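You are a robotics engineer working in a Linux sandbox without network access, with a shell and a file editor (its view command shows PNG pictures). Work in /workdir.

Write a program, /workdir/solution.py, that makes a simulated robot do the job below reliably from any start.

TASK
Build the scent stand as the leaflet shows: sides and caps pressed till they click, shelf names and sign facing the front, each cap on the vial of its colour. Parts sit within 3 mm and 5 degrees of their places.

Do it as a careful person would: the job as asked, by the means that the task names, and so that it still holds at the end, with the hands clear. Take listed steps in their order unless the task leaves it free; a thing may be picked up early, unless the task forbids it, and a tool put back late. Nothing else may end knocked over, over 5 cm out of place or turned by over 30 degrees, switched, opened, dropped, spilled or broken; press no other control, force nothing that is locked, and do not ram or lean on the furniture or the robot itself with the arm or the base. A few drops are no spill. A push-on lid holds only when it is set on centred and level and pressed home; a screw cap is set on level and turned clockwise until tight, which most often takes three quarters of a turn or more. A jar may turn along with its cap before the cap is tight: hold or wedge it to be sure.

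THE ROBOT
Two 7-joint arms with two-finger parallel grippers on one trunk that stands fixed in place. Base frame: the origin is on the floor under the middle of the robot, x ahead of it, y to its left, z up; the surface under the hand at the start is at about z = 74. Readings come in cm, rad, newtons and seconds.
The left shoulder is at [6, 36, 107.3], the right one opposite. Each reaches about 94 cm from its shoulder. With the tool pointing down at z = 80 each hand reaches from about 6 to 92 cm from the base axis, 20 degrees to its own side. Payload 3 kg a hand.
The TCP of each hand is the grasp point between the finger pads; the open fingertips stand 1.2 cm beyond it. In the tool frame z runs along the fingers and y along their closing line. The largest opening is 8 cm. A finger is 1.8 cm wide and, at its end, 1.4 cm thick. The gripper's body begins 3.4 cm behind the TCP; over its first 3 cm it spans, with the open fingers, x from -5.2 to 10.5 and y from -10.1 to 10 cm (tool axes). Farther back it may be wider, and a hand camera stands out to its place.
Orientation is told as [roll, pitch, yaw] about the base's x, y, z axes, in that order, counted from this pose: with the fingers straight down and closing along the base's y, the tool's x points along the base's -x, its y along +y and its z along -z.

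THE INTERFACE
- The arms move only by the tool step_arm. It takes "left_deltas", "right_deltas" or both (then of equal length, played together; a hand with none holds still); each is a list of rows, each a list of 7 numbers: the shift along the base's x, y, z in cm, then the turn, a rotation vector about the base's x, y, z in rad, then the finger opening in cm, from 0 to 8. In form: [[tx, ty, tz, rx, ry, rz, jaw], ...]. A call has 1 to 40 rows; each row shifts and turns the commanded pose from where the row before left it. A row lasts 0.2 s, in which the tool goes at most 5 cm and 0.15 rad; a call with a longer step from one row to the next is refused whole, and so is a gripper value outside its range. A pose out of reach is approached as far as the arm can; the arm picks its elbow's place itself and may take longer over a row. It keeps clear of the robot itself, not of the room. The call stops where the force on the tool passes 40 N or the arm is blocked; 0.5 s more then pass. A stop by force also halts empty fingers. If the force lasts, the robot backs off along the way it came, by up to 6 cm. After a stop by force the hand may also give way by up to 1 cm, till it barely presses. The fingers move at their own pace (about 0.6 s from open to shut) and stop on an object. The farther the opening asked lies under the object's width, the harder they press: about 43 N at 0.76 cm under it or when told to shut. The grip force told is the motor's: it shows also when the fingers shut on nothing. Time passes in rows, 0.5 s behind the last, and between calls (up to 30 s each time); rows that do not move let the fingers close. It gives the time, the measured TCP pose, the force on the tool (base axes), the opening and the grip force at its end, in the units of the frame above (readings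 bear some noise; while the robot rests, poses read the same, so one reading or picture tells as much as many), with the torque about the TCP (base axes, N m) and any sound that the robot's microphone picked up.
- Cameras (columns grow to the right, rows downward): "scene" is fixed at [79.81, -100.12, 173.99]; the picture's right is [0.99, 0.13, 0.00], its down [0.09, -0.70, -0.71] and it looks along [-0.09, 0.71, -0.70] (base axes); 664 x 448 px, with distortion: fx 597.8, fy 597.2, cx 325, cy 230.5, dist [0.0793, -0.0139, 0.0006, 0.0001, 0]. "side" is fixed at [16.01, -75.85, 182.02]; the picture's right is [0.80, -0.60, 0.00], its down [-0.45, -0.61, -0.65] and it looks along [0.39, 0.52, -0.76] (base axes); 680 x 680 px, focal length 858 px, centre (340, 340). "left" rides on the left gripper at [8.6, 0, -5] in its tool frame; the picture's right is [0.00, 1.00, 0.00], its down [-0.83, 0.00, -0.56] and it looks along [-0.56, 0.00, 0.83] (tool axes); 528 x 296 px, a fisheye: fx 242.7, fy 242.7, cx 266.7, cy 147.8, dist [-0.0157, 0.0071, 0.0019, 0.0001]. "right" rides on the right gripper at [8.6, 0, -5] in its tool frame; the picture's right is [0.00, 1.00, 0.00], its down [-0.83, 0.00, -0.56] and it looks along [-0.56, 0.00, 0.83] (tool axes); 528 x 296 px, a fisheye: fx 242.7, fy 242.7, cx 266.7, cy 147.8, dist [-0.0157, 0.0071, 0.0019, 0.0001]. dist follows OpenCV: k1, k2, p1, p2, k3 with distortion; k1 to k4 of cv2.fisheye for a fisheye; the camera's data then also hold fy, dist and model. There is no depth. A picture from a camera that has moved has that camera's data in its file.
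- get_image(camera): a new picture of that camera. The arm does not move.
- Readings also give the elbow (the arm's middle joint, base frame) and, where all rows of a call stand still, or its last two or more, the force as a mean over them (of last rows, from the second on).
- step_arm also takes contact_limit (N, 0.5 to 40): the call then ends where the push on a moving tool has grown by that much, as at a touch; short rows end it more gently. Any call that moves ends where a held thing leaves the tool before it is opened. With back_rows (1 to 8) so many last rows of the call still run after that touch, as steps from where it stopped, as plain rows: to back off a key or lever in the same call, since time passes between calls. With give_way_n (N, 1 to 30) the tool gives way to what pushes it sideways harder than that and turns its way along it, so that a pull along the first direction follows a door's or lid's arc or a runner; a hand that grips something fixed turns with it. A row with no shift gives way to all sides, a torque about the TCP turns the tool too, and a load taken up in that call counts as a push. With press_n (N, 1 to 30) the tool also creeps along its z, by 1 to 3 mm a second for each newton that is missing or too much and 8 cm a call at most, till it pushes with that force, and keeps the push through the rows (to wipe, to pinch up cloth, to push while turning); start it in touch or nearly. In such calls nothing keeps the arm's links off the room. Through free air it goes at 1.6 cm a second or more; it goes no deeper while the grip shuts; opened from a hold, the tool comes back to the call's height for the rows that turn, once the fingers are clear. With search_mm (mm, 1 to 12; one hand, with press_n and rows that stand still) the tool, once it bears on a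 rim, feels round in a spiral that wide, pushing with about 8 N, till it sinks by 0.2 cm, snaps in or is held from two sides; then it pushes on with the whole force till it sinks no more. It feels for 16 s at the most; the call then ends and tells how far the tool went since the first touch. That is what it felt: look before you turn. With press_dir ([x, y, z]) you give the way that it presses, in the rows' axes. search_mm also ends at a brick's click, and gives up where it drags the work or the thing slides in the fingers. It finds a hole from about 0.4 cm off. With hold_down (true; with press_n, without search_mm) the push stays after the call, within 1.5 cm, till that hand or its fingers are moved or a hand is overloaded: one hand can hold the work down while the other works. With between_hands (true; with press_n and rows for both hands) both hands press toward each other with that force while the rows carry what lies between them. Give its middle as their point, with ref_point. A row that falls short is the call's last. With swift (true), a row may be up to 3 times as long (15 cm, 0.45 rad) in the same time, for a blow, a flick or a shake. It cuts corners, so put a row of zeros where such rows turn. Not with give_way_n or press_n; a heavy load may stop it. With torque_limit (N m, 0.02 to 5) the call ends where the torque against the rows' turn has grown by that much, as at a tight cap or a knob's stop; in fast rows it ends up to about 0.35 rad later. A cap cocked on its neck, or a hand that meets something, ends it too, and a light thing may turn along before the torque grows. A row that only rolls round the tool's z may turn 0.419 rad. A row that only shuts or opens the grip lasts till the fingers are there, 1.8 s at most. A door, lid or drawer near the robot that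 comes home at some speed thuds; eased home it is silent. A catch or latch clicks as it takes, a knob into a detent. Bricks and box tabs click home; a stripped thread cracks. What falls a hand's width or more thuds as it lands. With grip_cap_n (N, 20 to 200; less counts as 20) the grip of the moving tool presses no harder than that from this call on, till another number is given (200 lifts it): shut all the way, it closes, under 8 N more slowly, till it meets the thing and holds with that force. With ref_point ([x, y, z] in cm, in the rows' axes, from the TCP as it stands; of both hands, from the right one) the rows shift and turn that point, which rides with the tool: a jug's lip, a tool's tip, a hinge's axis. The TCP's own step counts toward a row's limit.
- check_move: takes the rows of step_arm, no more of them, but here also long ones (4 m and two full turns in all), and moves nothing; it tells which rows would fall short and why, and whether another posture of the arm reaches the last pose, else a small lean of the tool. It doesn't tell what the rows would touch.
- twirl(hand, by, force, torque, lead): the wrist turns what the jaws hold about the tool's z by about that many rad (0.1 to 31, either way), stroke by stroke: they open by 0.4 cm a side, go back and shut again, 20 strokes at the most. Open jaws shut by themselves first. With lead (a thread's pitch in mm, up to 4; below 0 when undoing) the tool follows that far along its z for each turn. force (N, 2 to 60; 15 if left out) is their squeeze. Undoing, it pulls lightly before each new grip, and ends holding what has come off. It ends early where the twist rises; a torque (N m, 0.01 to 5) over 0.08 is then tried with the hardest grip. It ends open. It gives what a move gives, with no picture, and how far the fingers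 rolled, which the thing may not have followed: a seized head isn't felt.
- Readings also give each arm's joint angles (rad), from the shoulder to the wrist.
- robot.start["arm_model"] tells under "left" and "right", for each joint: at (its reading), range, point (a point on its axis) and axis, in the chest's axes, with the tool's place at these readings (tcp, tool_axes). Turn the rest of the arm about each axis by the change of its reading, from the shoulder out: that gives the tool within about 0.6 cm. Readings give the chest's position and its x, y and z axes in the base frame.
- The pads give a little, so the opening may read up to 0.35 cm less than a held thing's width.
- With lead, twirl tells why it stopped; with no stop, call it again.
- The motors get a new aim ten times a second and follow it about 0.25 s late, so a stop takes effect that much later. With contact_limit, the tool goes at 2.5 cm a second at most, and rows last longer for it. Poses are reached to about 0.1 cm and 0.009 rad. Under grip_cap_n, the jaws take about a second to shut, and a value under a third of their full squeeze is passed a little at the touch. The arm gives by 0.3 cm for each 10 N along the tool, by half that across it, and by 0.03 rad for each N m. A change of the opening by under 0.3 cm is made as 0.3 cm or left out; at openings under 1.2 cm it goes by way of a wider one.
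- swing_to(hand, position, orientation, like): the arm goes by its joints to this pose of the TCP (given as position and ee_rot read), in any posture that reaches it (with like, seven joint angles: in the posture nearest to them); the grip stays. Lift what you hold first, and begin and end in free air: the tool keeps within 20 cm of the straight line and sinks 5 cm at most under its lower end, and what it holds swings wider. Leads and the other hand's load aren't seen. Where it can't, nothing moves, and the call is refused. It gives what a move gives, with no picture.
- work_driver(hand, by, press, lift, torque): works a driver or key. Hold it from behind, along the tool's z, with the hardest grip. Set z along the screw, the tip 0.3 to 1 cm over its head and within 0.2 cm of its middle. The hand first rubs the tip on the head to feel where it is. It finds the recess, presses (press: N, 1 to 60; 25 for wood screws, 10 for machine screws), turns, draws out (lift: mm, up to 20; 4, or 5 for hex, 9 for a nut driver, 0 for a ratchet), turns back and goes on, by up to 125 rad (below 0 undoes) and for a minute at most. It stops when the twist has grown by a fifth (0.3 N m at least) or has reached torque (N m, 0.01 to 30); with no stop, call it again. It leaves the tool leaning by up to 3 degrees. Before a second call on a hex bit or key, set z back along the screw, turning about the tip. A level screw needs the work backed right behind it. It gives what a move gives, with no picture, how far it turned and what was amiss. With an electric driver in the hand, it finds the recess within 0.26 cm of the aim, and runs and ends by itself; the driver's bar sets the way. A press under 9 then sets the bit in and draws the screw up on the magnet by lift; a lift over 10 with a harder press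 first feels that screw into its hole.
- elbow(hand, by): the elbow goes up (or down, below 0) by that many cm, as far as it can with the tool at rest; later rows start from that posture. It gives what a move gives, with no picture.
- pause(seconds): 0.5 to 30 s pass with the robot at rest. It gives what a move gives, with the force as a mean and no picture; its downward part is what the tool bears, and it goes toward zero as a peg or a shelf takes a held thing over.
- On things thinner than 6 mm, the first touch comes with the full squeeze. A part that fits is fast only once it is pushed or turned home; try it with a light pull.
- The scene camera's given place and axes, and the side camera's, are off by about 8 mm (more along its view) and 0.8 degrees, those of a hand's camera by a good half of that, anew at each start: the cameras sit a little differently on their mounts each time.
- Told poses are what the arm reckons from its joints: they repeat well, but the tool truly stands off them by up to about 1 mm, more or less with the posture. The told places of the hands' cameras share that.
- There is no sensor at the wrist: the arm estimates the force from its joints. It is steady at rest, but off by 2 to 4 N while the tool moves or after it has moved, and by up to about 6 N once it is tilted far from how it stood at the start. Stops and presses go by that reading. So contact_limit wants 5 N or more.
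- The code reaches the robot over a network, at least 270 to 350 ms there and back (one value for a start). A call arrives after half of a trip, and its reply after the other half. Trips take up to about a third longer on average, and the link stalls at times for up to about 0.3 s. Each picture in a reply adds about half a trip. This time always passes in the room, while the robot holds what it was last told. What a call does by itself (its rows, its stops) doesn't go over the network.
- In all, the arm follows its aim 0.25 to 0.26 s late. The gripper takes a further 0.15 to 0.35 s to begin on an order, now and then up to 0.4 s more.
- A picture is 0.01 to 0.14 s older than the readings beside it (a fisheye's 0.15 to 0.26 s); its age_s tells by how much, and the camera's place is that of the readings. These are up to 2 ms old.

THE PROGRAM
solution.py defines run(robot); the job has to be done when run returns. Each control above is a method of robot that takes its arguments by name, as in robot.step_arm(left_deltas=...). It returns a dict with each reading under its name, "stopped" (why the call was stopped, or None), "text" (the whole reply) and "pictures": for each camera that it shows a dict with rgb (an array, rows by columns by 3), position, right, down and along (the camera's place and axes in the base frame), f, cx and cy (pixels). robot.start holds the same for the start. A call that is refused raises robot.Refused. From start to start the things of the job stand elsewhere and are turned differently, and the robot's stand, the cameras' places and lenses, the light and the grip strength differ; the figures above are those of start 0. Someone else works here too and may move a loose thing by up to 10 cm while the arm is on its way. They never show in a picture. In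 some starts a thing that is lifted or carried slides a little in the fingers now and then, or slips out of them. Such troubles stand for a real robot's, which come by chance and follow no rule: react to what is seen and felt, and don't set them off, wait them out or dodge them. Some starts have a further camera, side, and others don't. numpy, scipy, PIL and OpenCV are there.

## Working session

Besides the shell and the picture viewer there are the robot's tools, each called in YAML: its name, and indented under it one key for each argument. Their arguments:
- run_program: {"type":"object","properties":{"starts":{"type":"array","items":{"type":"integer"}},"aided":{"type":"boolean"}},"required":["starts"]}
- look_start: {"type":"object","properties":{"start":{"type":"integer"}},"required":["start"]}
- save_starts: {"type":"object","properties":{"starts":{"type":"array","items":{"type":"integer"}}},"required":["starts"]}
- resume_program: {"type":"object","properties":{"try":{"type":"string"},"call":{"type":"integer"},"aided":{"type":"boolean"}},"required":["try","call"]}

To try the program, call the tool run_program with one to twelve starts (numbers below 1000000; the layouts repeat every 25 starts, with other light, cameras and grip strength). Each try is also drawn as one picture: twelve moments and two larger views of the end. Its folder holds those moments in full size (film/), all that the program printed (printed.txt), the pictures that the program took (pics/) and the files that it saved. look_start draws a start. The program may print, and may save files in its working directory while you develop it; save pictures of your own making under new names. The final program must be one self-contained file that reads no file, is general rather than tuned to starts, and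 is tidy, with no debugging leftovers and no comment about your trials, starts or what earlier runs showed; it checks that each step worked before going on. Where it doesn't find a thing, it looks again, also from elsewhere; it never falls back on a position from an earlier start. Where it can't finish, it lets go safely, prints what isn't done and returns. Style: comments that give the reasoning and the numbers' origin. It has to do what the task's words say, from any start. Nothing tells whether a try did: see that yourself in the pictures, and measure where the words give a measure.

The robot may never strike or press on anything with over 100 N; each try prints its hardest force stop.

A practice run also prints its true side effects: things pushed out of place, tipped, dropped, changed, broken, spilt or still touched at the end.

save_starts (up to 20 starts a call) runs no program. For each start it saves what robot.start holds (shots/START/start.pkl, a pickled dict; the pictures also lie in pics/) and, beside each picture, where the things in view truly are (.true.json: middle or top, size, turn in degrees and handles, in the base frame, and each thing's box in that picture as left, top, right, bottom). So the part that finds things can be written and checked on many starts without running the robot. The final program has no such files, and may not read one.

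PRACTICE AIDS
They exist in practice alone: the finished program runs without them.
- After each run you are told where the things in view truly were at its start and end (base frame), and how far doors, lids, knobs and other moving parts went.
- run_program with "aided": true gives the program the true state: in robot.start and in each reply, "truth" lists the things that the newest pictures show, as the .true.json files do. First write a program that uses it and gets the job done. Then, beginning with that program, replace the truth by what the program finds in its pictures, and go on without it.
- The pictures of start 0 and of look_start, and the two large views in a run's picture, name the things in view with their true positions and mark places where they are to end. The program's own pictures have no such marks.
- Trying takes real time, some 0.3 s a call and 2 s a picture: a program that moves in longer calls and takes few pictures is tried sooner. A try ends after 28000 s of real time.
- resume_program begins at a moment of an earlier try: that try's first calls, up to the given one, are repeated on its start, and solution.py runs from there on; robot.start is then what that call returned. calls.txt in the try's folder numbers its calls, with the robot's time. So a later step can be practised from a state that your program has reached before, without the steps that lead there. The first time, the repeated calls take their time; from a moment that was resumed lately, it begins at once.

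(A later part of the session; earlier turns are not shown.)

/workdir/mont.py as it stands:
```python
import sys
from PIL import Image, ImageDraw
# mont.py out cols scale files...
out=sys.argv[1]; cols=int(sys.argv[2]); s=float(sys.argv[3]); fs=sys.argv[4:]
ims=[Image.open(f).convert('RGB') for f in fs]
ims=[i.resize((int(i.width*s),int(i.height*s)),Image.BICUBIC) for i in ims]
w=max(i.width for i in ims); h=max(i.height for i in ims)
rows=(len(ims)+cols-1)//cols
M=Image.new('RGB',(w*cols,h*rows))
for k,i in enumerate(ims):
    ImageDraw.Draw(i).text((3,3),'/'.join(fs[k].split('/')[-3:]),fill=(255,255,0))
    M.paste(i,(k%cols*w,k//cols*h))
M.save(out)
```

View /workdir/v/a.png

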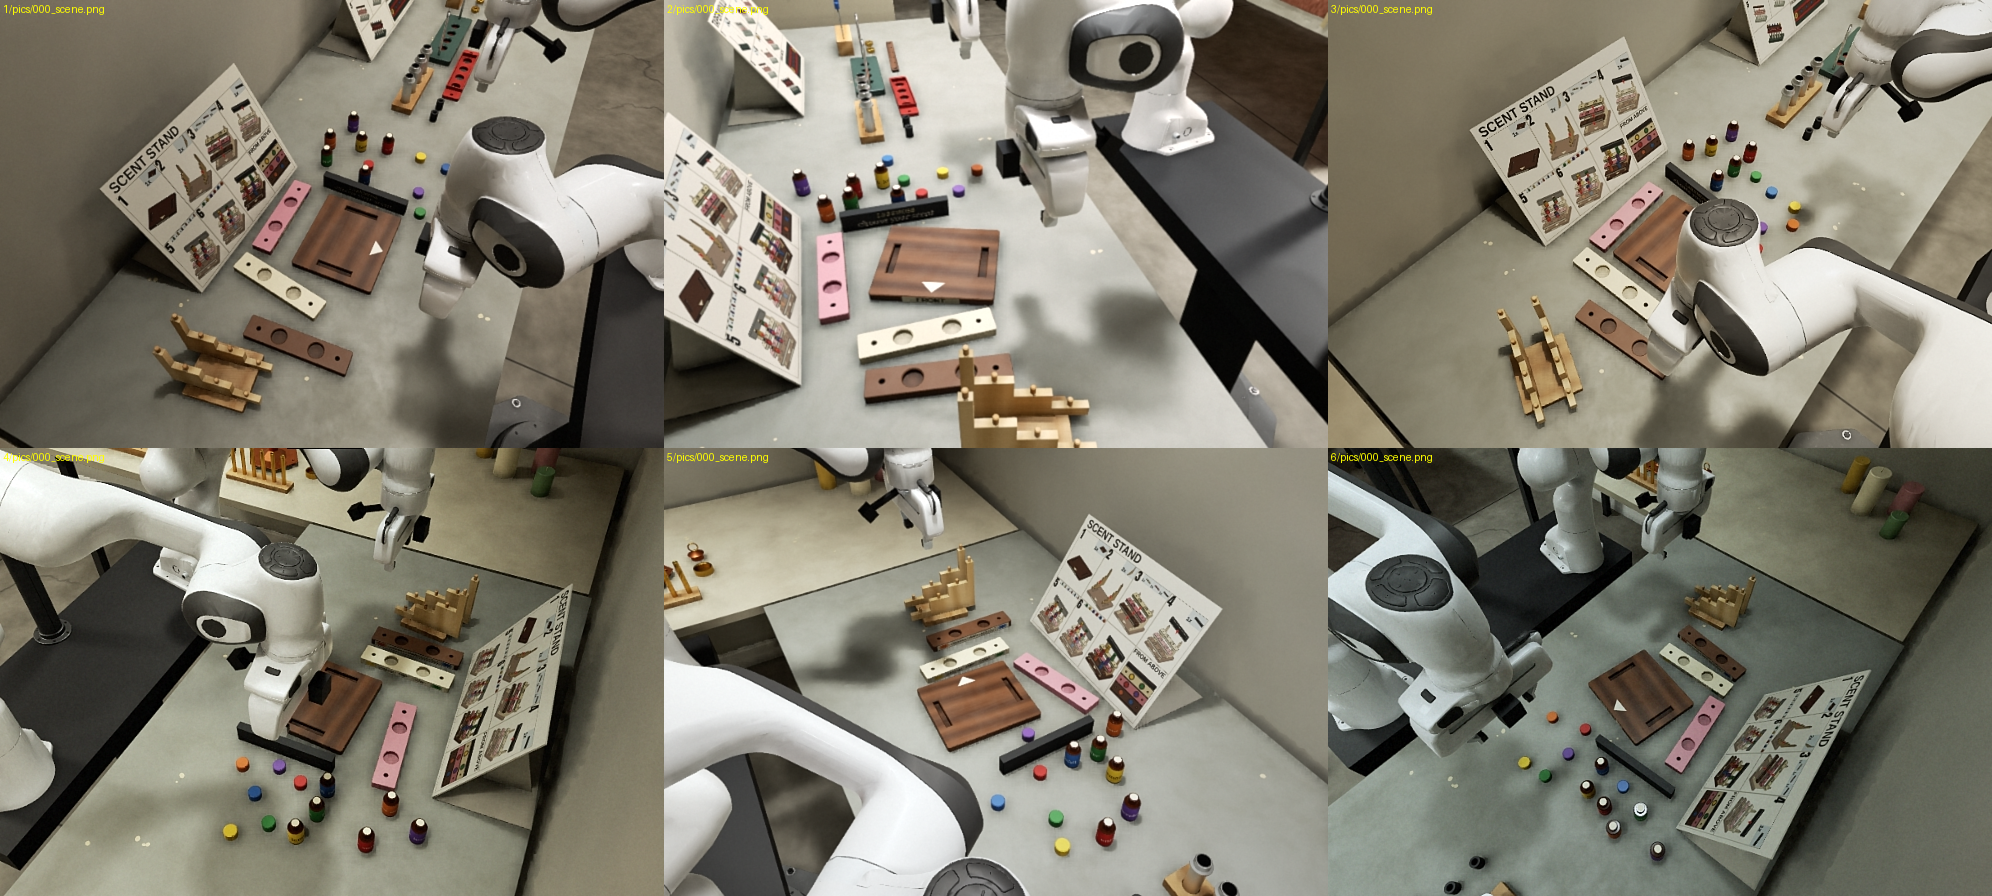

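View /workdir/v/b.png

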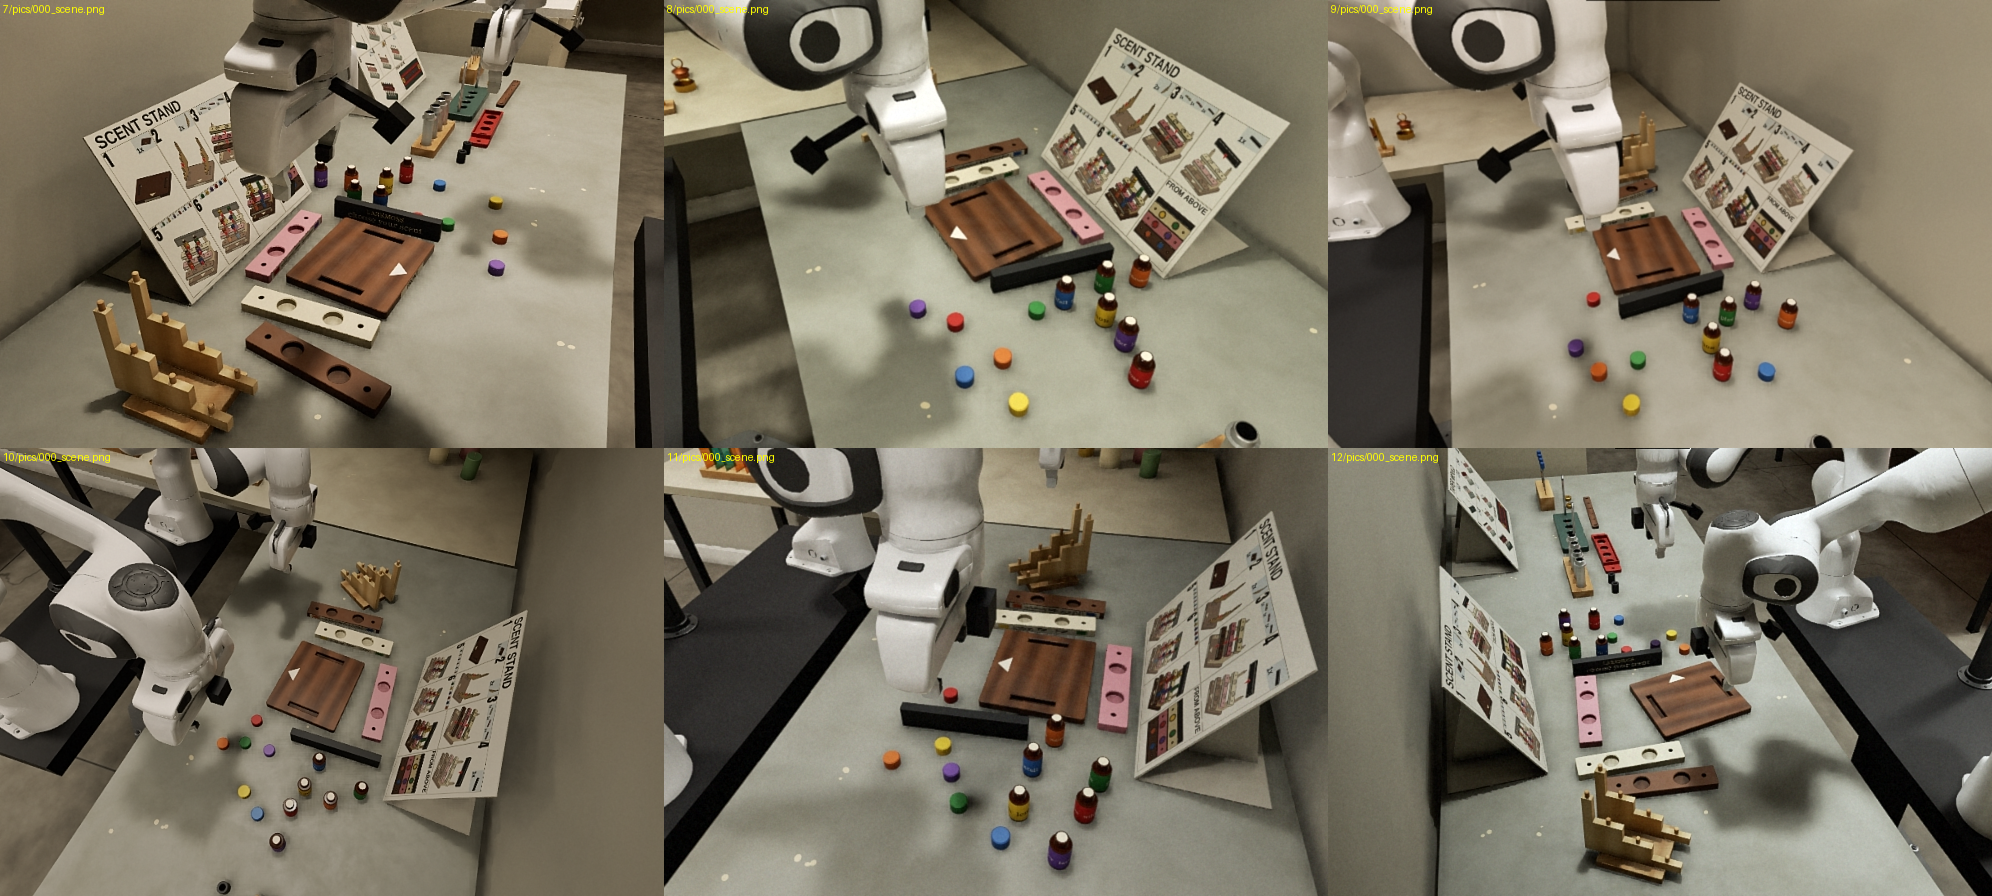

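```bash
cd /workdir; cat > truth.py <<'E'
import json,glob,pickle
def truth(s):
    out={}
    for f in sorted(glob.glob(f'/workdir/shots/{s}/pics/*.true.json')):
        for t in json.load(open(f))['things']:
            k=(t['name'],tuple(t['centre']))
            out[k]=t
    return list(out.values())
E
python3 -c "
from truth import *
import numpy as np
names=set()
for s in range(25):
    T=truth(s); d=pickle.load(open(f'shots/{s}/start.pkl','rb'))
    g=lambda n:' '.join('(%.0f,%.0f,%d)'%(t['centre'][0],t['centre'][1],t['yaw']) for t in T if t['name']==n)
    print(s,'z',[t['foot_top_z'][0] for t in T if t['name']=='stand board'],'B',g('stand board'),'br',g('brown shelf'),'cr',g('cream shelf'),'pk',g('pink shelf'),'N',g('name board'),'S',g('stepped side'), 'side' in d['pictures'])
    for t in T: names.add((t['name'],tuple(t['size'])))
for n in sorted(names): print(n)
for s in range(25):
    d=pickle.load(open(f'shots/{s}/start.pkl','rb'))
    print(s,d['left_position'],d['left_ee_rot'],d['right_position'],d['right_ee_rot'],d['chest position'],d['pictures']['scene']['position'],d['pictures']['scene']['f'],d['pictures']['left']['f'],d['pictures']['left']['rgb'].shape,d['pictures']['scene']['rgb'].shape)
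"
python3 mont.py v/a.png 4 0.75 shots/{13,14,15,16,17,18,19,20,21,22,23,24}/pics/000_scene.png
```

```text
0 z [74.0] B (69,-8,-90) br (73,16,-6) cr (73,8,-1) pk (84,-8,-81) N (78,-23,175) S (64,30,-90) (64,24,-90) True
1 z [74.0] B (70,-9,-88) br (69,19,4) cr (79,8,-9) pk (87,-9,-89) N (72,-23,-180) S (78,33,-81) (79,27,-81) True
2 z [74.0] B (67,-3,161) br (72,22,-7) cr (72,13,0) pk (86,-5,-90) N (73,-19,180) S (62,37,-104) (61,31,-104) True
3 z [74.0] B (71,-3,-90) br (65,21,5) cr (75,13,0) pk (85,-2,-89) N (75,-18,174) S (74,38,-116) (71,33,-116) True
4 z [74.0] B (54,7,-92) br (68,32,0) cr (68,25,-2) pk (73,3,-83) N (52,-8,-179) S (68,46,-98) (67,40,-98) True
5 z [74.0] B (64,-7,177) br (74,17,-1) cr (68,8,0) pk (83,-9,106) N (71,-25,-179) S (72,32,-97) (72,26,-97) True
6 z [74.0] B (55,8,-13) br (62,31,-7) cr (62,23,0) pk (73,8,-85) N (67,-8,-176) S (53,48,-85) (54,42,-85) True
7 z [74.0] B (61,-9,-95) br (58,17,-9) cr (64,8,3) pk (76,-8,-89) N (62,-23,-180) S (72,31,-88) (72,25,-88) True
8 z [74.0] B (69,-3,-86) br (78,20,-2) cr (72,13,0) pk (85,-3,-91) N (74,-18,172) S (64,38,-73) (65,33,-73) True
9 z [74.0] B (62,-2,-93) br (64,23,11) cr (59,13,-1) pk (78,-2,-96) N (62,-18,180) S (70,38,-88) (70,32,-88) True
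10 z [74.0] B (67,-8,-94) br (67,16,2) cr (72,9,0) pk (84,-8,-87) N (77,-24,-179) S (72,32,-127) (68,27,-127) True
11 z [74.0] B (62,2,-90) br (62,26,0) cr (60,18,5) pk (76,2,-90) N (52,-14,-176) S (56,41,-59) (59,36,-59) True
12 z [74.0] B (53,-8,12) br (66,16,-5) cr (71,8,0) pk (77,-9,-96) N (67,-23,180) S (75,31,-121) (72,26,-121) True
13 z [74.0] B (69,1,-89) br (63,27,-4) cr (75,17,3) pk (86,1,-100) N (73,-14,180) S (59,41,-84) (60,35,-84) True
14 z [74.0] B (63,-3,-92) br (64,21,-4) cr (67,13,0) pk (79,-2,-92) N (70,-20,-179) S (58,37,-60) (61,32,-60) True
15 z [74.0] B (68,-3,-88) br (60,22,-5) cr (68,13,4) pk (83,-7,91) N (67,-17,177) S (56,37,-99) (55,31,-99) True
16 z [74.0] B (61,2,-85) br (58,28,-2) cr (65,19,7) pk (76,2,-90) N (62,-13,-180) S (74,43,-125) (71,38,-125) True
17 z [74.0] B (67,2,-90) br (69,26,3) cr (66,18,-2) pk (81,2,-90) N (67,-13,-180) S (77,42,-124) (73,37,-124) True
18 z [74.0] B (61,-8,-91) br (68,15,-1) cr (62,8,0) pk (76,-12,-87) N (54,-24,178) S (63,30,-102) (62,24,-102) True
19 z [74.0] B (67,-4,-89) br (67,22,-1) cr (63,15,-1) pk (83,-5,-84) N (71,-19,-179) S (75,35,-96) (75,29,-96) True
20 z [74.0] B (57,4,-4) br (69,28,0) cr (78,19,1) pk (86,1,-87) N (70,-10,-177) S (67,43,-102) (65,37,-102) True
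21 z [74.0] B (57,7,-8) br (76,31,-6) cr (67,22,-4) pk (77,4,-103) N (58,-7,-179) S (52,47,-62) (55,41,-62) True
22 z [74.0] B (60,-9,-92) br (56,17,1) cr (65,9,0) pk (76,-9,-96) N (67,-23,-180) S (72,32,-92) (72,26,-92) True
23 z [74.0] B (64,-3,-85) br (76,23,4) cr (65,15,5) pk (81,-3,-90) N (65,-18,-178) S (62,39,-60) (65,34,-60) True
24 z [74.0] B (62,7,-82) br (67,32,-3) cr (67,23,0) pk (81,1,-94) N (64,-9,176) S (68,47,-112) (66,41,-112) True
('blue cap', (2.7, 2.7, 1.8))
('blue vial', (3.0, 3.0, 5.9))
('brown shelf', (22.0, 4.8, 1.8))
('cream shelf', (22.0, 4.8, 1.8))
('green vial', (3.0, 3.0, 5.9))
('name board', (22.0, 1.8, 4.2))
('orange cap', (2.7, 2.7, 1.8))
('orange vial', (3.0, 3.0, 5.9))
('pink shelf', (22.0, 4.8, 1.8))
('purple vial', (3.0, 3.0, 5.9))
('red cap', (2.7, 2.7, 1.8))
('red vial', (3.0, 3.0, 5.9))
('stand board', (22.0, 19.0, 1.8))
('stepped side', (1.2, 17.4, 15.8))
('yellow vial', (3.0, 3.0, 5.9))
0 [58.63, 20.19, 102.68] [-0.002, -0.002, 0.002] [53.84, -27.65, 100.18] [0.0, 0.0, 0.002] [0.03, -0.01, 107.29] [  79.81 -100.12  173.99] 597.8 242.7 (296, 528, 3) (448, 664, 3)
1 [47.89, 7.79, 102.47] [0.0, 0.0, 0.002] [53.84, -35.71, 108.29] [0.002, 0.003, -0.002] [0.01, 0.01, 107.3] [ 50.1   47.13 162.92] 456.1 242.7 (296, 528, 3) (448, 664, 3)
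2 [55.6, 16.13, 101.82] [-0.002, 0.0, 0.002] [55.23, -32.71, 104.62] [0.0, -0.001, 0.0] [0.02, -0.01, 107.3] [ 76.24  70.39 144.07] 523.5 242.7 (296, 528, 3) (448, 664, 3)
3 [50.99, 18.46, 98.79] [0.0, 0.0, 0.002] [54.34, -33.34, 102.09] [0.0, 0.002, 0.0] [0.0, -0.0, 107.32] [ 38.71  43.83 165.2 ] 462.0 242.7 (296, 528, 3) (448, 664, 3)
4 [61.99, 26.25, 105.92] [0.0, 0.0, 0.002] [61.69, -18.86, 107.32] [-0.002, 0.0, 0.003] [-0.01, -0.01, 107.28] [ 89.86 -69.2  180.37] 603.1 242.7 (296, 528, 3) (448, 664, 3)
5 [62.59, 14.73, 107.31] [0.0, 0.0, 0.002] [33.02, -68.1, 102.51] [0.0, 0.0, -0.002] [0.0, 0.0, 107.31] [ 27.46 -81.48 165.62] 550.9 242.7 (296, 528, 3) (448, 664, 3)
6 [46.65, 30.76, 104.61] [0.0, 0.0, 0.0] [53.59, -22.98, 108.21] [0.0, 0.0, -0.004] [-0.01, -0.01, 107.29] [ 88.85 -30.78 163.33] 381.0 242.7 (296, 528, 3) (448, 664, 3)
7 [58.0, 19.06, 107.28] [0.0, 0.0, -0.002] [46.26, -28.12, 105.05] [0.0, 0.0, 0.002] [0.0, 0.0, 107.28] [ 34.11  65.03 133.3 ] 539.0 242.7 (296, 528, 3) (448, 664, 3)
8 [62.39, 19.56, 100.42] [0.0, 0.0, 0.004] [49.35, -19.89, 102.54] [0.0, 0.0, 0.002] [-0.01, -0.0, 107.31] [ 37.27 -70.51 140.04] 509.1 242.7 (296, 528, 3) (448, 664, 3)
9 [52.97, 21.69, 99.14] [0.0, 0.0, 0.0] [44.43, -27.02, 107.74] [-0.002, -0.002, 0.002] [-0.0, -0.02, 107.31] [ 35.85 -73.45 137.93] 435.9 242.7 (296, 528, 3) (448, 664, 3)
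10 [54.2, 11.44, 98.24] [0.002, 0.0, 0.004] [55.36, -33.68, 103.22] [0.0, 0.0, 0.0] [0.0, -0.02, 107.3] [ 85.27 -56.7  164.22] 391.9 242.7 (296, 528, 3) (448, 664, 3)
11 [59.11, 27.18, 103.72] [0.0, 0.0, 0.0] [55.82, -30.84, 105.07] [0.0, 0.0, 0.0] [-0.01, 0.0, 107.31] [ 70.66 -69.55 139.29] 499.5 242.7 (296, 528, 3) (448, 664, 3)
12 [55.14, 11.97, 99.63] [0.0, 0.002, 0.0] [55.83, -32.31, 102.24] [0.0, -0.002, 0.0] [0.0, 0.01, 107.29] [ 89.59  92.33 167.27] 603.1 242.7 (296, 528, 3) (448, 664, 3)
13 [62.54, 18.74, 103.6] [0.0, 0.0, 0.0] [59.79, -30.09, 108.76] [0.0, 0.0, 0.002] [0.0, -0.0, 107.29] [ 25.28  66.41 139.38] 465.8 242.7 (296, 528, 3) (448, 664, 3)
14 [63.85, 26.36, 106.54] [0.0, 0.0, 0.002] [64.27, -27.65, 100.32] [0.0, 0.0, 0.0] [-0.01, -0.01, 107.29] [ 89.65  52.13 159.53] 552.2 242.7 (296, 528, 3) (448, 664, 3)
15 [50.5, 12.79, 104.1] [0.0, 0.0, 0.002] [56.38, -34.52, 105.03] [0.0, 0.0, 0.0] [-0.02, -0.01, 107.32] [ 95.19  47.68 158.41] 542.4 242.7 (296, 528, 3) (448, 664, 3)
16 [53.55, 16.74, 100.64] [0.0, 0.0, 0.0] [54.19, -18.96, 108.51] [0.0, 0.0, 0.0] [-0.01, 0.01, 107.3] [ 56.12 -65.28 146.26] 412.0 242.7 (296, 528, 3) (448, 664, 3)
17 [55.13, 30.21, 108.15] [0.0, 0.0, 0.0] [57.76, -17.98, 102.49] [-0.002, 0.0, 0.003] [0.0, -0.0, 107.29] [   7.4  -106.78  199.62] 603.1 242.7 (296, 528, 3) (448, 664, 3)
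18 [61.06, 18.1, 107.64] [0.0, 0.0, 0.002] [30.41, -70.16, 98.19] [0.0, 0.0, 0.0] [-0.01, 0.01, 107.31] [ 23.13 -67.84 175.21] 575.7 242.7 (296, 528, 3) (448, 664, 3)
19 [59.32, 23.63, 98.67] [0.0, 0.0, 0.0] [60.67, -32.84, 103.81] [0.0, 0.0, 0.0] [-0.01, 0.01, 107.29] [ 95.77 -55.36 155.22] 423.3 242.7 (296, 528, 3) (448, 664, 3)
20 [46.54, 24.07, 100.09] [0.0, -0.002, 0.0] [63.7, -27.57, 106.01] [0.0, 0.0, 0.002] [-0.01, -0.0, 107.32] [100.61  64.98 146.84] 532.1 242.7 (296, 528, 3) (448, 664, 3)
21 [50.68, 19.39, 101.69] [0.0, 0.002, 0.0] [53.9, -18.89, 107.42] [0.0, 0.0, 0.002] [0.01, 0.0, 107.3] [ 27.54 -84.09 164.29] 603.1 242.7 (296, 528, 3) (448, 664, 3)
22 [51.81, 8.21, 102.08] [0.0, -0.002, 0.002] [51.89, -39.79, 101.88] [0.0, 0.0, 0.0] [-0.02, 0.01, 107.31] [ 77.1   67.52 138.86] 514.3 242.7 (296, 528, 3) (448, 664, 3)
23 [49.46, 18.62, 101.8] [0.0, 0.0, 0.002] [45.2, -25.73, 105.97] [-0.002, 0.0, 0.003] [0.01, -0.02, 107.29] [ 62.69 -52.75 162.62] 378.3 242.7 (296, 528, 3) (448, 664, 3)
24 [63.69, 25.23, 103.87] [-0.002, -0.002, 0.002] [64.6, -26.4, 102.56] [0.0, -0.001, 0.001] [-0.01, 0.0, 107.31] [  7.29  98.56 156.62] 603.1 242.7 (296, 528, 3) (448, 664, 3)
```

View /workdir/v/a.png

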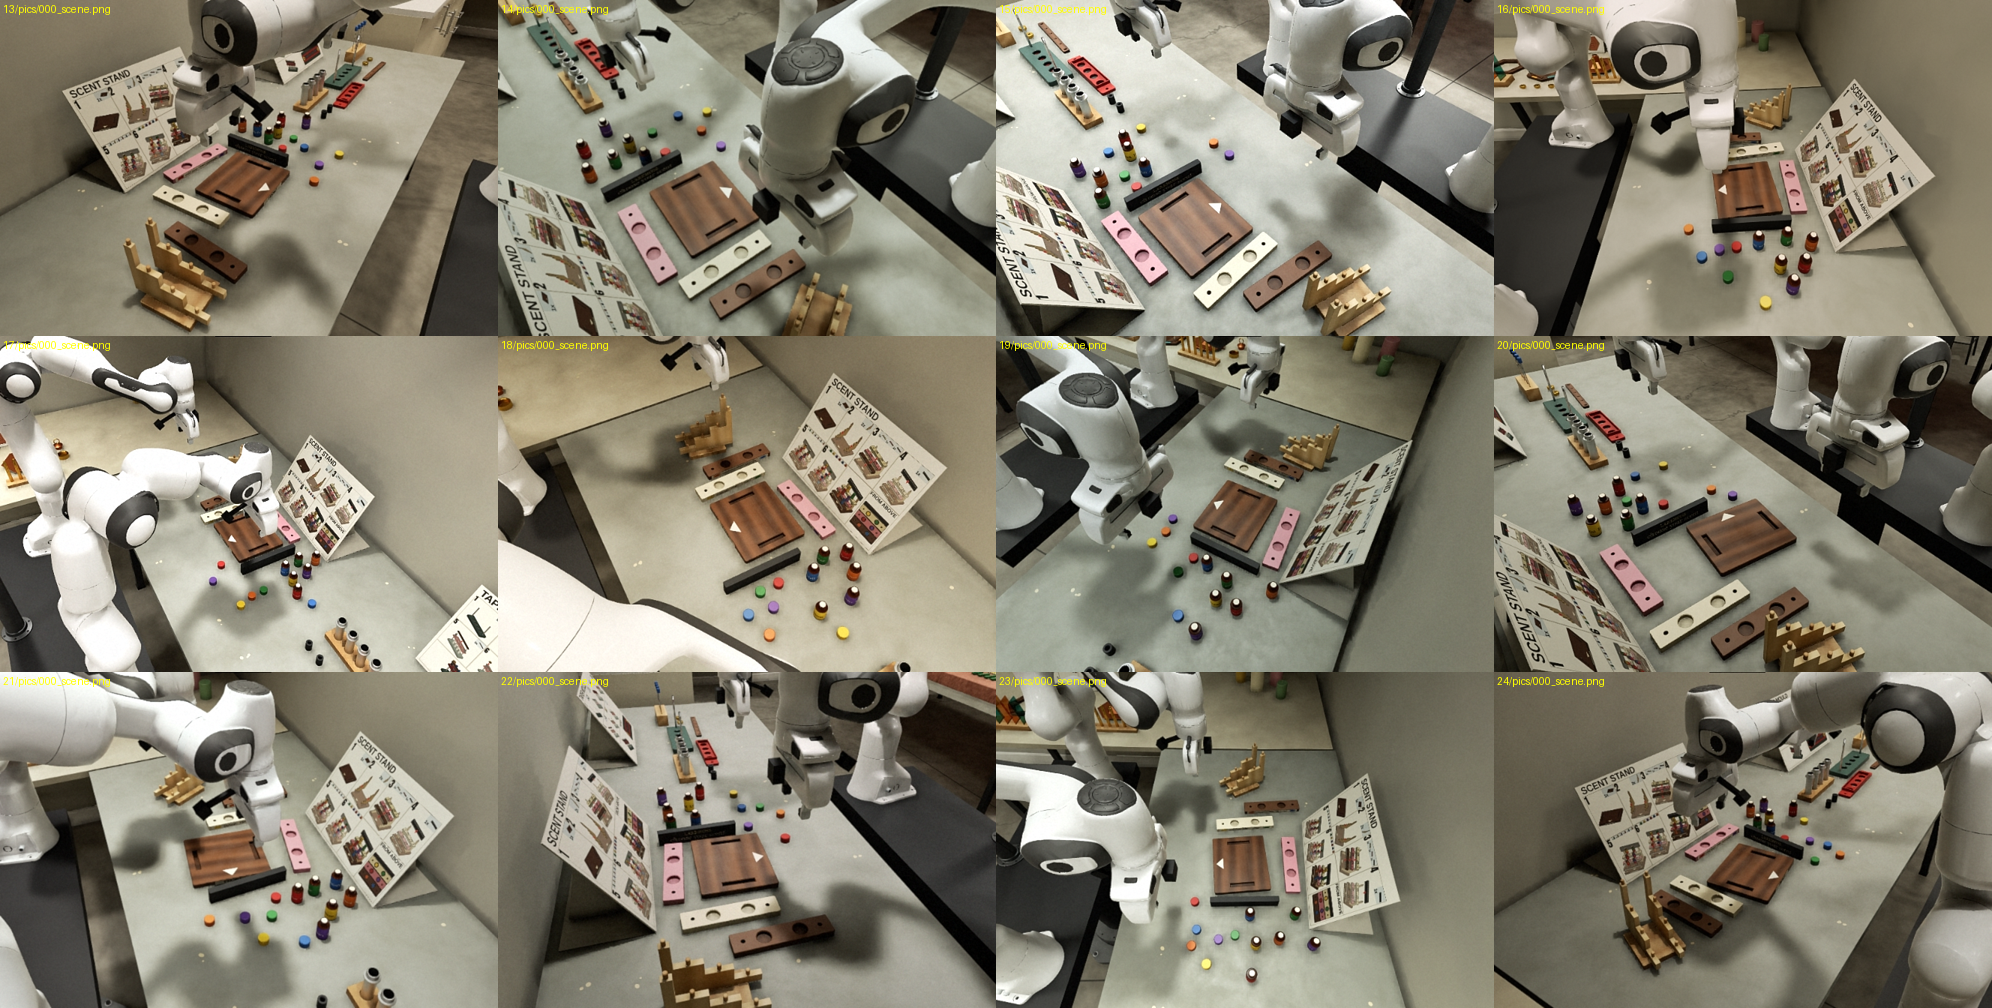

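```bash
cd /workdir; mkdir -p exp; cat > exp/base0.py <<'E'
import numpy as np, pickle, time, os
from scipy.spatial.transform import Rotation as Rot
R0=np.diag([-1.,1,-1])
def tool_R(rpy): return Rot.from_euler('xyz',rpy).as_matrix()@R0
def ori(yaw,pitch=0,roll=0):
    # pitch>0: fingers lean forward (camera looks more level)
    return Rot.from_euler('ZYX',[yaw,-pitch,roll],degrees=True).as_matrix()@R0
class Bot:
    def __init__(s,robot):
        s.r=robot; s.st=robot.start; s.jaw={'left':8,'right':8}; s.log=[]
    def pose(s,h): return np.array(s.st[h+'_position']),tool_R(s.st[h+'_ee_rot'])
    def go(s,h,p,R=None,jaw=None,step=3.,**kw):
        p0,Ra=s.pose(h)
        if R is None: R=Ra
        if jaw is not None: s.jaw[h]=jaw
        d=np.array(p,float)-p0; w=Rot.from_matrix(R@Ra.T).as_rotvec()
        n=int(max(1,np.ceil(np.linalg.norm(d)/step),np.ceil(np.linalg.norm(w)/0.12)))
        rows=[list(d/n)+list(w/n)+[s.jaw[h]]]*n
        t=time.time()
        s.st=s.r.step_arm(**{h+'_deltas':rows},**kw)
        p1,R1=s.pose(h)
        print('go',h,np.round(p,2),'err',np.round(p1-p,2),np.round(Rot.from_matrix(R1@R.T).as_rotvec(),3),s.st['stopped'],'F',s.st[h+'_contact_force'],'op',s.st[h+'_opening'],s.st[h+'_grasp_force'],list(s.st.get('pictures',{})),'t',s.st['t'],round(time.time()-t,1))
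        return s.st
    def look(s,cam):
        t=time.time()
        r=s.r.get_image(camera=cam)
        s.log.append((cam,r)); print('pic',len(s.log)-1,cam,round(time.time()-t,1))
        return r
    def view(s,h,target,dist,yaw,pitch):
        R=ori(yaw,pitch); along=R@np.array([-.56,0,.83]); c=np.array(target)-along*dist
        p=c-R@np.array([8.6,0,-5]); s.go(h,p,R); return s.look(h)
    def save(s): pickle.dump(s.log,open('log.pkl','wb'))
E
cat exp/base0.py > solution.py; cat >> solution.py <<'E'
def run(robot):
    b=Bot(robot)
    print(os.getcwd(), os.path.exists('/workdir/exp'), os.cpu_count())
    print(robot.check_move(left_deltas=[[20,-40,-20,0,0,0,8]]))
    b.go('right',[45,-45,105])
    print(b.st['text'])
    r=b.look('scene'); print({k:v for k,v in r.items() if k not in('pictures','truth')})
    b.go('left',[60,40,105],ori(-90))
    b.view('left',[64.4,29.9,83],24,-90,30)
    b.view('left',[60,29.9,79],18,-90,35)
    b.view('left',[69,29.9,86],18,-90,35)
    b.go('left',[55,40,105],ori(-45))
    b.view('left',[64.4,27,82],26,-45,20)
    b.view('left',[64.4,27,81],26,0,25)
    b.view('left',[64.4,27,83],26,0,-20)
    b.view('left',[70,12,75],32,0,0)
    b.go('left',[45,35,105],ori(0))
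    b.go('right',[55,-20,100])
    b.view('right',[69,-8,75.8],30,0,0)
    b.view('right',[69,-8,75.8],28,0,-20)
    b.view('right',[69,-16,75.8],16,0,-10)
    b.view('right',[69,-8,75.8],28,45,0)
    b.view('right',[69,-8,75.8],28,90,0)
    b.view('right',[69,-16,75.8],20,90,0)
    b.view('right',[70,7,75],22,90,10)
    b.view('right',[80,-8,75],22,0,10)
    b.view('right',[72,-32,76],20,0,10)
    b.view('right',[70,-32,76],17,0,35)
    b.view('right',[80,-8,84],22,0,20)
    b.view('right',[95,-10,86],26,0,30)
    b.go('right',[45,-35,105],ori(0))
    b.save()
E
```

```text
(no output)
```

run_program:
  starts: [0]
  aided: true

```text
start 0: the program ran to its end; ended at 71 s after 46 calls; force stops 0; side effects: none; picture: runs/003_start0/film.png
truly, at the start (base frame, cm): stand board middle [69.0, -7.9, 74.9], turned -90.0 degrees; brown shelf middle [72.7, 15.9, 74.9], turned -6.0 degrees; orange vial middle [84.2, -35.1, 76.9], turned 39.0 degrees; blue vial middle [73.8, -29.5, 76.9], turned -98.0 degrees; pink shelf middle [84.4, -8.1, 74.9], turned -81.0 degrees; red vial middle [73.8, -41.8, 76.9], turned 14.0 degrees; purple vial middle [82.8, -45.2, 76.9], turned -31.0 degrees; cream shelf middle [72.7, 7.6, 74.9], turned -1.0 degrees; yellow vial middle [75.3, -35.4, 76.9], turned -23.0 degrees; green vial middle [85.4, -29.1, 76.9], turned 17.0 degrees; name board middle [77.7, -23.2, 76.1], turned 175.0 degrees; stepped side middle [64.4, 29.9, 82.5], turned -90.0 degrees; stepped side middle [64.4, 23.9, 82.5], turned -90.0 degrees; orange cap middle [49.9, -28.2, 74.9], turned -100.0 degrees; blue cap middle [68.6, -42.3, 74.9], turned -96.0 degrees; red cap middle [67.7, -29.6, 74.9], turned 60.0 degrees
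truly, at the end (base frame, cm): stand board middle [69.0, -7.9, 74.9], turned -90.0 degrees; brown shelf middle [72.7, 15.9, 74.9], turned -6.0 degrees; orange vial middle [84.2, -35.1, 76.9], turned 39.0 degrees; blue vial middle [73.8, -29.5, 76.9], turned -98.0 degrees; pink shelf middle [84.4, -8.1, 74.9], turned -81.0 degrees; red vial middle [73.8, -41.8, 76.9], turned 14.0 degrees; purple vial middle [82.8, -45.2, 76.9], turned -31.0 degrees; cream shelf middle [72.7, 7.6, 74.9], turned -1.0 degrees; yellow vial middle [75.3, -35.4, 76.9], turned -23.0 degrees; green vial middle [85.4, -29.1, 76.9], turned 17.0 degrees; name board middle [77.7, -23.2, 76.1], turned 175.0 degrees; stepped side middle [64.4, 29.9, 82.5], turned -90.0 degrees; stepped side middle [64.4, 23.9, 82.5], turned -90.0 degrees; orange cap middle [49.9, -28.2, 74.9], turned -100.0 degrees; blue cap middle [68.6, -42.3, 74.9], turned -96.0 degrees; red cap middle [67.7, -29.6, 74.9], turned 60.0 degrees
51.99 27.   93.51] err [-0.04 -0.04  0.06] [ 0.002 -0.006 -0.   ] None F [-0.3, 0.3, 0.6] op 8.01 0.1 [] t 21.1 1.2
pic 5 left 0.6
go left [ 64.47  27.   100.62] err [0.08 0.03 0.01] [0.    0.002 0.   ] None F [-1.5, 0.9, -1.0] op 8.01 0.0 [] t 24.2 1.2
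pic 6 left 0.6
go left [60.68 12.   96.56] err [ 0.03 -0.02 -0.09] [-0.     0.002  0.005] None F [-0.9, -0.1, 0.6] op 8.01 0.0 [] t 26.8 0.9
pic 7 left 0.8
go left [ 45  35 105] err [-0.02  0.04  0.03] [-0.009 -0.003 -0.007] None F [-1.7, -1.0, -0.2] op 8.01 0.1 [] t 30.3 1.2
go right [ 55 -20 100] err [0.05 0.02 0.06] [-0.002  0.002 -0.002] None F [0.6, -1.4, 0.2] op 8.01 0.1 [] t 33.2 1.1
go right [60.8 -8.  95.7] err [-0.09 -0.02 -0.03] [-0.002  0.002  0.   ] None F [0.1, -0.5, -0.4] op 8.01 0.0 [] t 35.0 0.9
pic 8 right 0.6
go right [68.59 -8.   95.36] err [0.02 0.06 0.07] [ 0.004 -0.003  0.002] None F [-0.4, -0.1, 0.3] op 8.01 0.0 [] t 37.1 0.6
pic 9 right 0.6
go right [ 70.08 -16.    84.02] err [ 0.03 -0.02 -0.03] [-0.002  0.001  0.002] None F [-0.5, 0.1, 0.8] op 8.01 0.0 [] t 39.5 0.8
pic 10 right 0.8
go right [ 63.99 -13.01  94.04] err [-0.04 -0.08  0.04] [ 0.005 -0.002 -0.005] None F [0.7, -1.2, -1.1] op 8.01 0.1 [] t 42.5 1.0
pic 11 right 0.6
go right [ 69.   -15.08  94.04] err [ 0.06  0.08 -0.08] [-0.007  0.003  0.   ] None F [-1.2, -0.3, -0.8] op 8.01 0.1 [] t 45.4 1.0
pic 12 right 0.8
go right [ 69.  -18.6  87.4] err [-0.03 -0.03  0.05] [ 0.004 -0.    -0.004] None F [0.4, 0.3, 0.6] op 8.01 0.1 [] t 47.5 0.6
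pic 13 right 0.5
go right [70.    1.03 87.41] err [ 0.03 -0.03 -0.12] [ 0.    -0.005  0.002] None F [0.1, -1.7, -0.4] op 8.01 0.1 [] t 50.3 1.0
pic 14 right 0.6
go right [74.03 -8.   87.41] err [0.03 0.11 0.07] [0.005 0.001 0.001] None F [0.0, 0.7, -0.3] op 8.01 0.0 [] t 54.6 1.8
pic 15 right 0.6
go right [ 67.43 -32.    86.97] err [-0.02  0.   -0.  ] [-0.002  0.002 -0.   ] None F [0.4, -0.1, -0.9] op 8.01 0.0 [] t 57.9 1.2
pic 16 right 0.7
go right [ 64.02 -32.    82.93] err [-0.02 -0.06 -0.04] [ 0.004 -0.002 -0.006] None F [-0.2, -0.3, -1.9] op 8.01 0.1 [] t 60.1 0.8
pic 17 right 0.6
go right [71.97 -8.   95.19] err [-0.01  0.02  0.02] [-0.003  0.004  0.003] None F [-0.8, -2.0, -1.8] op 8.01 0.0 [] t 63.5 1.3
pic 18 right 0.7
go right [ 81.55 -10.    97.38] err [ 0.11  0.13 -0.03] [-0.004 -0.001  0.003] None F [-0.2, -0.8, -2.0] op 8.01 0.0 [] t 65.8 0.8
pic 19 right 0.6
go right [ 45 -35 105] err [-0.08 -0.05  0.03] [ 0.007 -0.005  0.002] None F [0.0, 0.4, -1.5] op 8.01 0.0 [] t 70.4 1.7
```

```bash
cd /workdir; ls runs/003_start0 runs/003_start0/*/ | head -80; head -c 5000 runs/003_start0/printed.txt; head -8 runs/003_start0/calls.txt
```

```text
runs/003_start0:
calls.txt
film
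film.png
log.pkl
pics
printed.txt
solution.py

runs/003_start0/film/:
00_0s.png
01_3s.png
02_9s.png
03_22s.png
04_27s.png
05_33s.png
06_40s.png
07_45s.png
08_51s.png
09_64s.png
10_70s.png
11_71s.png

runs/003_start0/pics/:
000_left.json
000_left.png
000_right.json
000_right.png
000_scene.json
000_scene.png
000_side.json
000_side.png
003_scene.json
003_scene.png
007_left.json
007_left.png
009_left.json
009_left.png
011_left.json
011_left.png
015_left.json
015_left.png
017_left.json
017_left.png
020_left.json
020_left.png
023_left.json
023_left.png
028_right.json
028_right.png
030_right.json
030_right.png
033_right.json
033_right.png
035_right.json
035_right.png
038_right.json
038_right.png
040_right.json
040_right.png
042_right.json
042_right.png
045_right.json
045_right.png
048_right.json
048_right.png
050_right.json
050_right.png
053_right.json
053_right.png
055_right.json
055_right.png
/workdir/runs/003_start0 True 2
{'stopped': None, 'text': 'left hand would fall short: row 1 (row 1: the arm is stretched; short by 13.4 cm and 0.0 rad; no clear posture reaches the last pose from here)', 'left hand would fall short': 'row 1 (row 1: the arm is stretched; short by 13.4 cm and 0.0 rad; no clear posture reaches the last pose from here)', 'truth': [{'name': 'stand board', 'centre': [69.0, -7.9, 74.9], 'size': [22.0, 19.0, 1.8], 'yaw': -90.0, 'tilt': 0, 'foot_top_z': [74.0, 75.8]}, {'name': 'brown shelf', 'centre': [72.7, 15.9, 74.9], 'size': [22.0, 4.8, 1.8], 'yaw': -6.0, 'tilt': 0, 'foot_top_z': [74.0, 75.8]}, {'name': 'orange vial', 'centre': [84.2, -35.1, 76.9], 'size': [3.0, 3.0, 5.9], 'yaw': 39.0, 'tilt': 0, 'foot_top_z': [74.0, 79.9]}, {'name': 'blue vial', 'centre': [73.8, -29.5, 76.9], 'size': [3.0, 3.0, 5.9], 'yaw': -98.0, 'tilt': 0, 'foot_top_z': [74.0, 79.9]}, {'name':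 'pink shelf', 'centre': [84.4, -8.1, 74.9], 'size': [22.0, 4.8, 1.8], 'yaw': -81.0, 'tilt': 0, 'foot_top_z': [74.0, 75.8]}, {'name': 'red vial', 'centre': [73.8, -41.8, 76.9], 'size': [3.0, 3.0, 5.9], 'yaw': 14.0, 'tilt': 0, 'foot_top_z': [74.0, 79.9]}, {'name': 'purple vial', 'centre': [82.8, -45.2, 76.9], 'size': [3.0, 3.0, 5.9], 'yaw': -31.0, 'tilt': 0, 'foot_top_z': [74.0, 79.9]}, {'name': 'cream shelf', 'centre': [72.7, 7.6, 74.9], 'size': [22.0, 4.8, 1.8], 'yaw': -1.0, 'tilt': 0, 'foot_top_z': [74.0, 75.8]}, {'name': 'yellow vial', 'centre': [75.3, -35.4, 76.9], 'size': [3.0, 3.0, 5.9], 'yaw': -23.0, 'tilt': 0, 'foot_top_z': [74.0, 79.9]}, {'name': 'green vial', 'centre': [85.4, -29.1, 76.9], 'size': [3.0, 3.0, 5.9], 'yaw': 17.0, 'tilt': 0, 'foot_top_z': [74.0, 79.9]}, {'name': 'name board', 'centre': [77.7, -23.2, 76.1], 'size': [22.0, 1.8, 4.2], 'yaw': 175.0, 'tilt': 0, 'foot_top_z': [74.0, 78.2]}, {'name': 'stepped side', 'centre': [64.4, 29.9, 82.5], 'size': [1.2, 17.4, 15.8], 'yaw': -90.0, 'tilt': 0, 'foot_top_z': [74.6, 90.4]}, {'name': 'stepped side', 'centre': [64.4, 23.9, 82.5], 'size': [1.2, 17.4, 15.8], 'yaw': -90.0, 'tilt': 0, 'foot_top_z': [74.6, 90.4]}, {'name': 'orange cap', 'centre': [49.9, -28.2, 74.9], 'size': [2.7, 2.7, 1.8], 'yaw': -100.0, 'tilt': 0, 'foot_top_z': [74.0, 75.8]}, {'name': 'blue cap', 'centre': [68.6, -42.3, 74.9], 'size': [2.7, 2.7, 1.8], 'yaw': -96.0, 'tilt': 0, 'foot_top_z': [74.0, 75.8]}, {'name': 'red cap', 'centre': [67.7, -29.6, 74.9], 'size': [2.7, 2.7, 1.8], 'yaw': 60.0, 'tilt': 0, 'foot_top_z': [74.0, 75.8]}], 'pictures': {}}
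go right [ 45 -45 105] err [ 0.01 -0.08  0.06] [ 0.002 -0.002  0.   ] None F [-0.1, -0.5, -1.3] op 8.01 0.1 [] t 2.5 0.9
t: 2.5
left_position: [58.65, 20.17, 102.68]
left_ee_rot: [-0.002, -0.002, 0.002]
left_contact_force: [-1.1, 0.4, -1.4]
left_wrist_torque: [-0.08, -0.03, 0.02]
left_opening: 8.01
left_grasp_force: 0.0
left_joint angles: [0.201, 0.052, 0.093, 2.124, -0.005, 0.963, 0.297]
left_elbow: [15.51, 33.31, 138.41]
right_position: [45.01, -45.08, 105.06]
right_ee_rot: [0.002, -0.002, 0.002]
right_contact_force: [-0.1, -0.5, -1.3]
right_wrist_torque: [0.18, 0.15, -0.13]
right_opening: 8.01
right_grasp_force: 0.1
right_joint angles: [-0.075, -0.431, -0.148, 2.566, -0.07, 1.004, -0.173]
right_elbow: [0.11, -36.79, 139.4]
right joints allow a turn about the tool's z of: [3.142, -4.189]
chest position: [0.04, -0.01, 107.29]
chest axes: [[1.0, 0.0, -0.0001], [0.0, 1.0, 0.0], [0.0001, 0.0, 1.0]]
pic 0 scene 0.7
{'stopped': None, 'text': 'taken', 'taken': ''}
go left [ 60  40 105] err [0.04 0.09 0.1 ] [-0.005  0.002 -0.005] None F [-1.9, -1.3, 1.6] op 8.01 0.0 [] t 6.8 1.5
go left [64.4  41.55 93.5 ] err [ 0.01 -0.05 -0.  ] [ 0.006 -0.004  0.002] None F [-2.6, 0.4, 1.0] op 8.01 0.1 [] t 8.7 0.8
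pic 1 left 1.1
go left [60.   36.81 86.29] err [ 0.02 -0.01 -0.01] [0.004 0.004 0.004] None F [-2.2, 0.9, 0.1] op 8.01 0.1 [] t 11.0 0.8
pic 2 left 0.6
go left [69.   36.81 93.29] err [-0.08 -0.02 -0.03] [-0.001  0.003 -0.007] None F [-2.8, -1.9, 0.4] op 8.01 0.0 [] t 13.3 0.8
pic 3 left 0.6
go left [ 55  40 105] err [-0.06  0.1  -0.04] [ 0.001 -0.011  0.003] None F [-1.1, 1.1, 1.5] op 8.01 0.1 [] t 16.5 1.3
go left [56.43 34.97 95.54] err [ 0.06 -0.02  0.03] [ 0.004  0.006 -0.002] None F [-1.8, 0.3, 0.8] op 8.01 0.1 [] t 18.1 1.0
pic 4 left 0.6
go left [51.99 27.   93.51] err [-0.04 -0.04  0.06] [ 0.002 -0.006 -0.   ] None F [-0.3, 0.3, 0.6] op 8.01 0.1 [] t 21.1 1.2
pic 5 left 0.6
go left [ 64.47  27.   100.62] err [0.08 0.03 0.01] [0.    0.002 0.   ] None F [-1.5, 0.9, -1.0] op 8.01 0.0 [] t 24.2 1.2
pic 6 left 0.6
go left [60.68 12.   96.56] err [ 0.03 -0.02 -0.09] [-0.     0.002  0.005] None F [-0.9, -0.1, 0.6] op 8.01 0.0 [] t 26.8 0.9
pic 7 left 0.8
go left [ 45  35 105] err [-0.02  0.04  0.03] [-0.009 -0.003 -0.007] None F [-1.7, -1.0, -0.2] op 8.01 0.1 [] t 30.3 1.2
go right [ 55 -20 100] err [0.05 0.02 0.06] [-0.002  0.002 -0.002] None F [0.6, -1.4, 0.2] op 8.01 0.1 [] t 33.2 1.1
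go right [60.8 -8.  95.7] err [-0.09 -0.02 -0.03] [-0.002  0.002  0.1 0.2 s check_move
2 2.5 s step_arm
3 2.9 s get_image
4 6.8 s step_arm
5 8.7 s step_arm
6 9.1 s get_image
7 11.0 s step_arm
8 11.4 s get_image
```

```bash
cd /workdir; P=runs/003_start0/pics; python3 mont.py v/a.png 2 1.8 $P/{007,009,011,015,017,020}_left.png;  python3 mont.py v/b.png 2 1.8 $P/023_left.png $P/{028,030,033,035,038}_right.png; python3 mont.py v/c.png 2 1.8  $P/{040,042,045,048,050,055}_right.png
```

```text
(no output)
```

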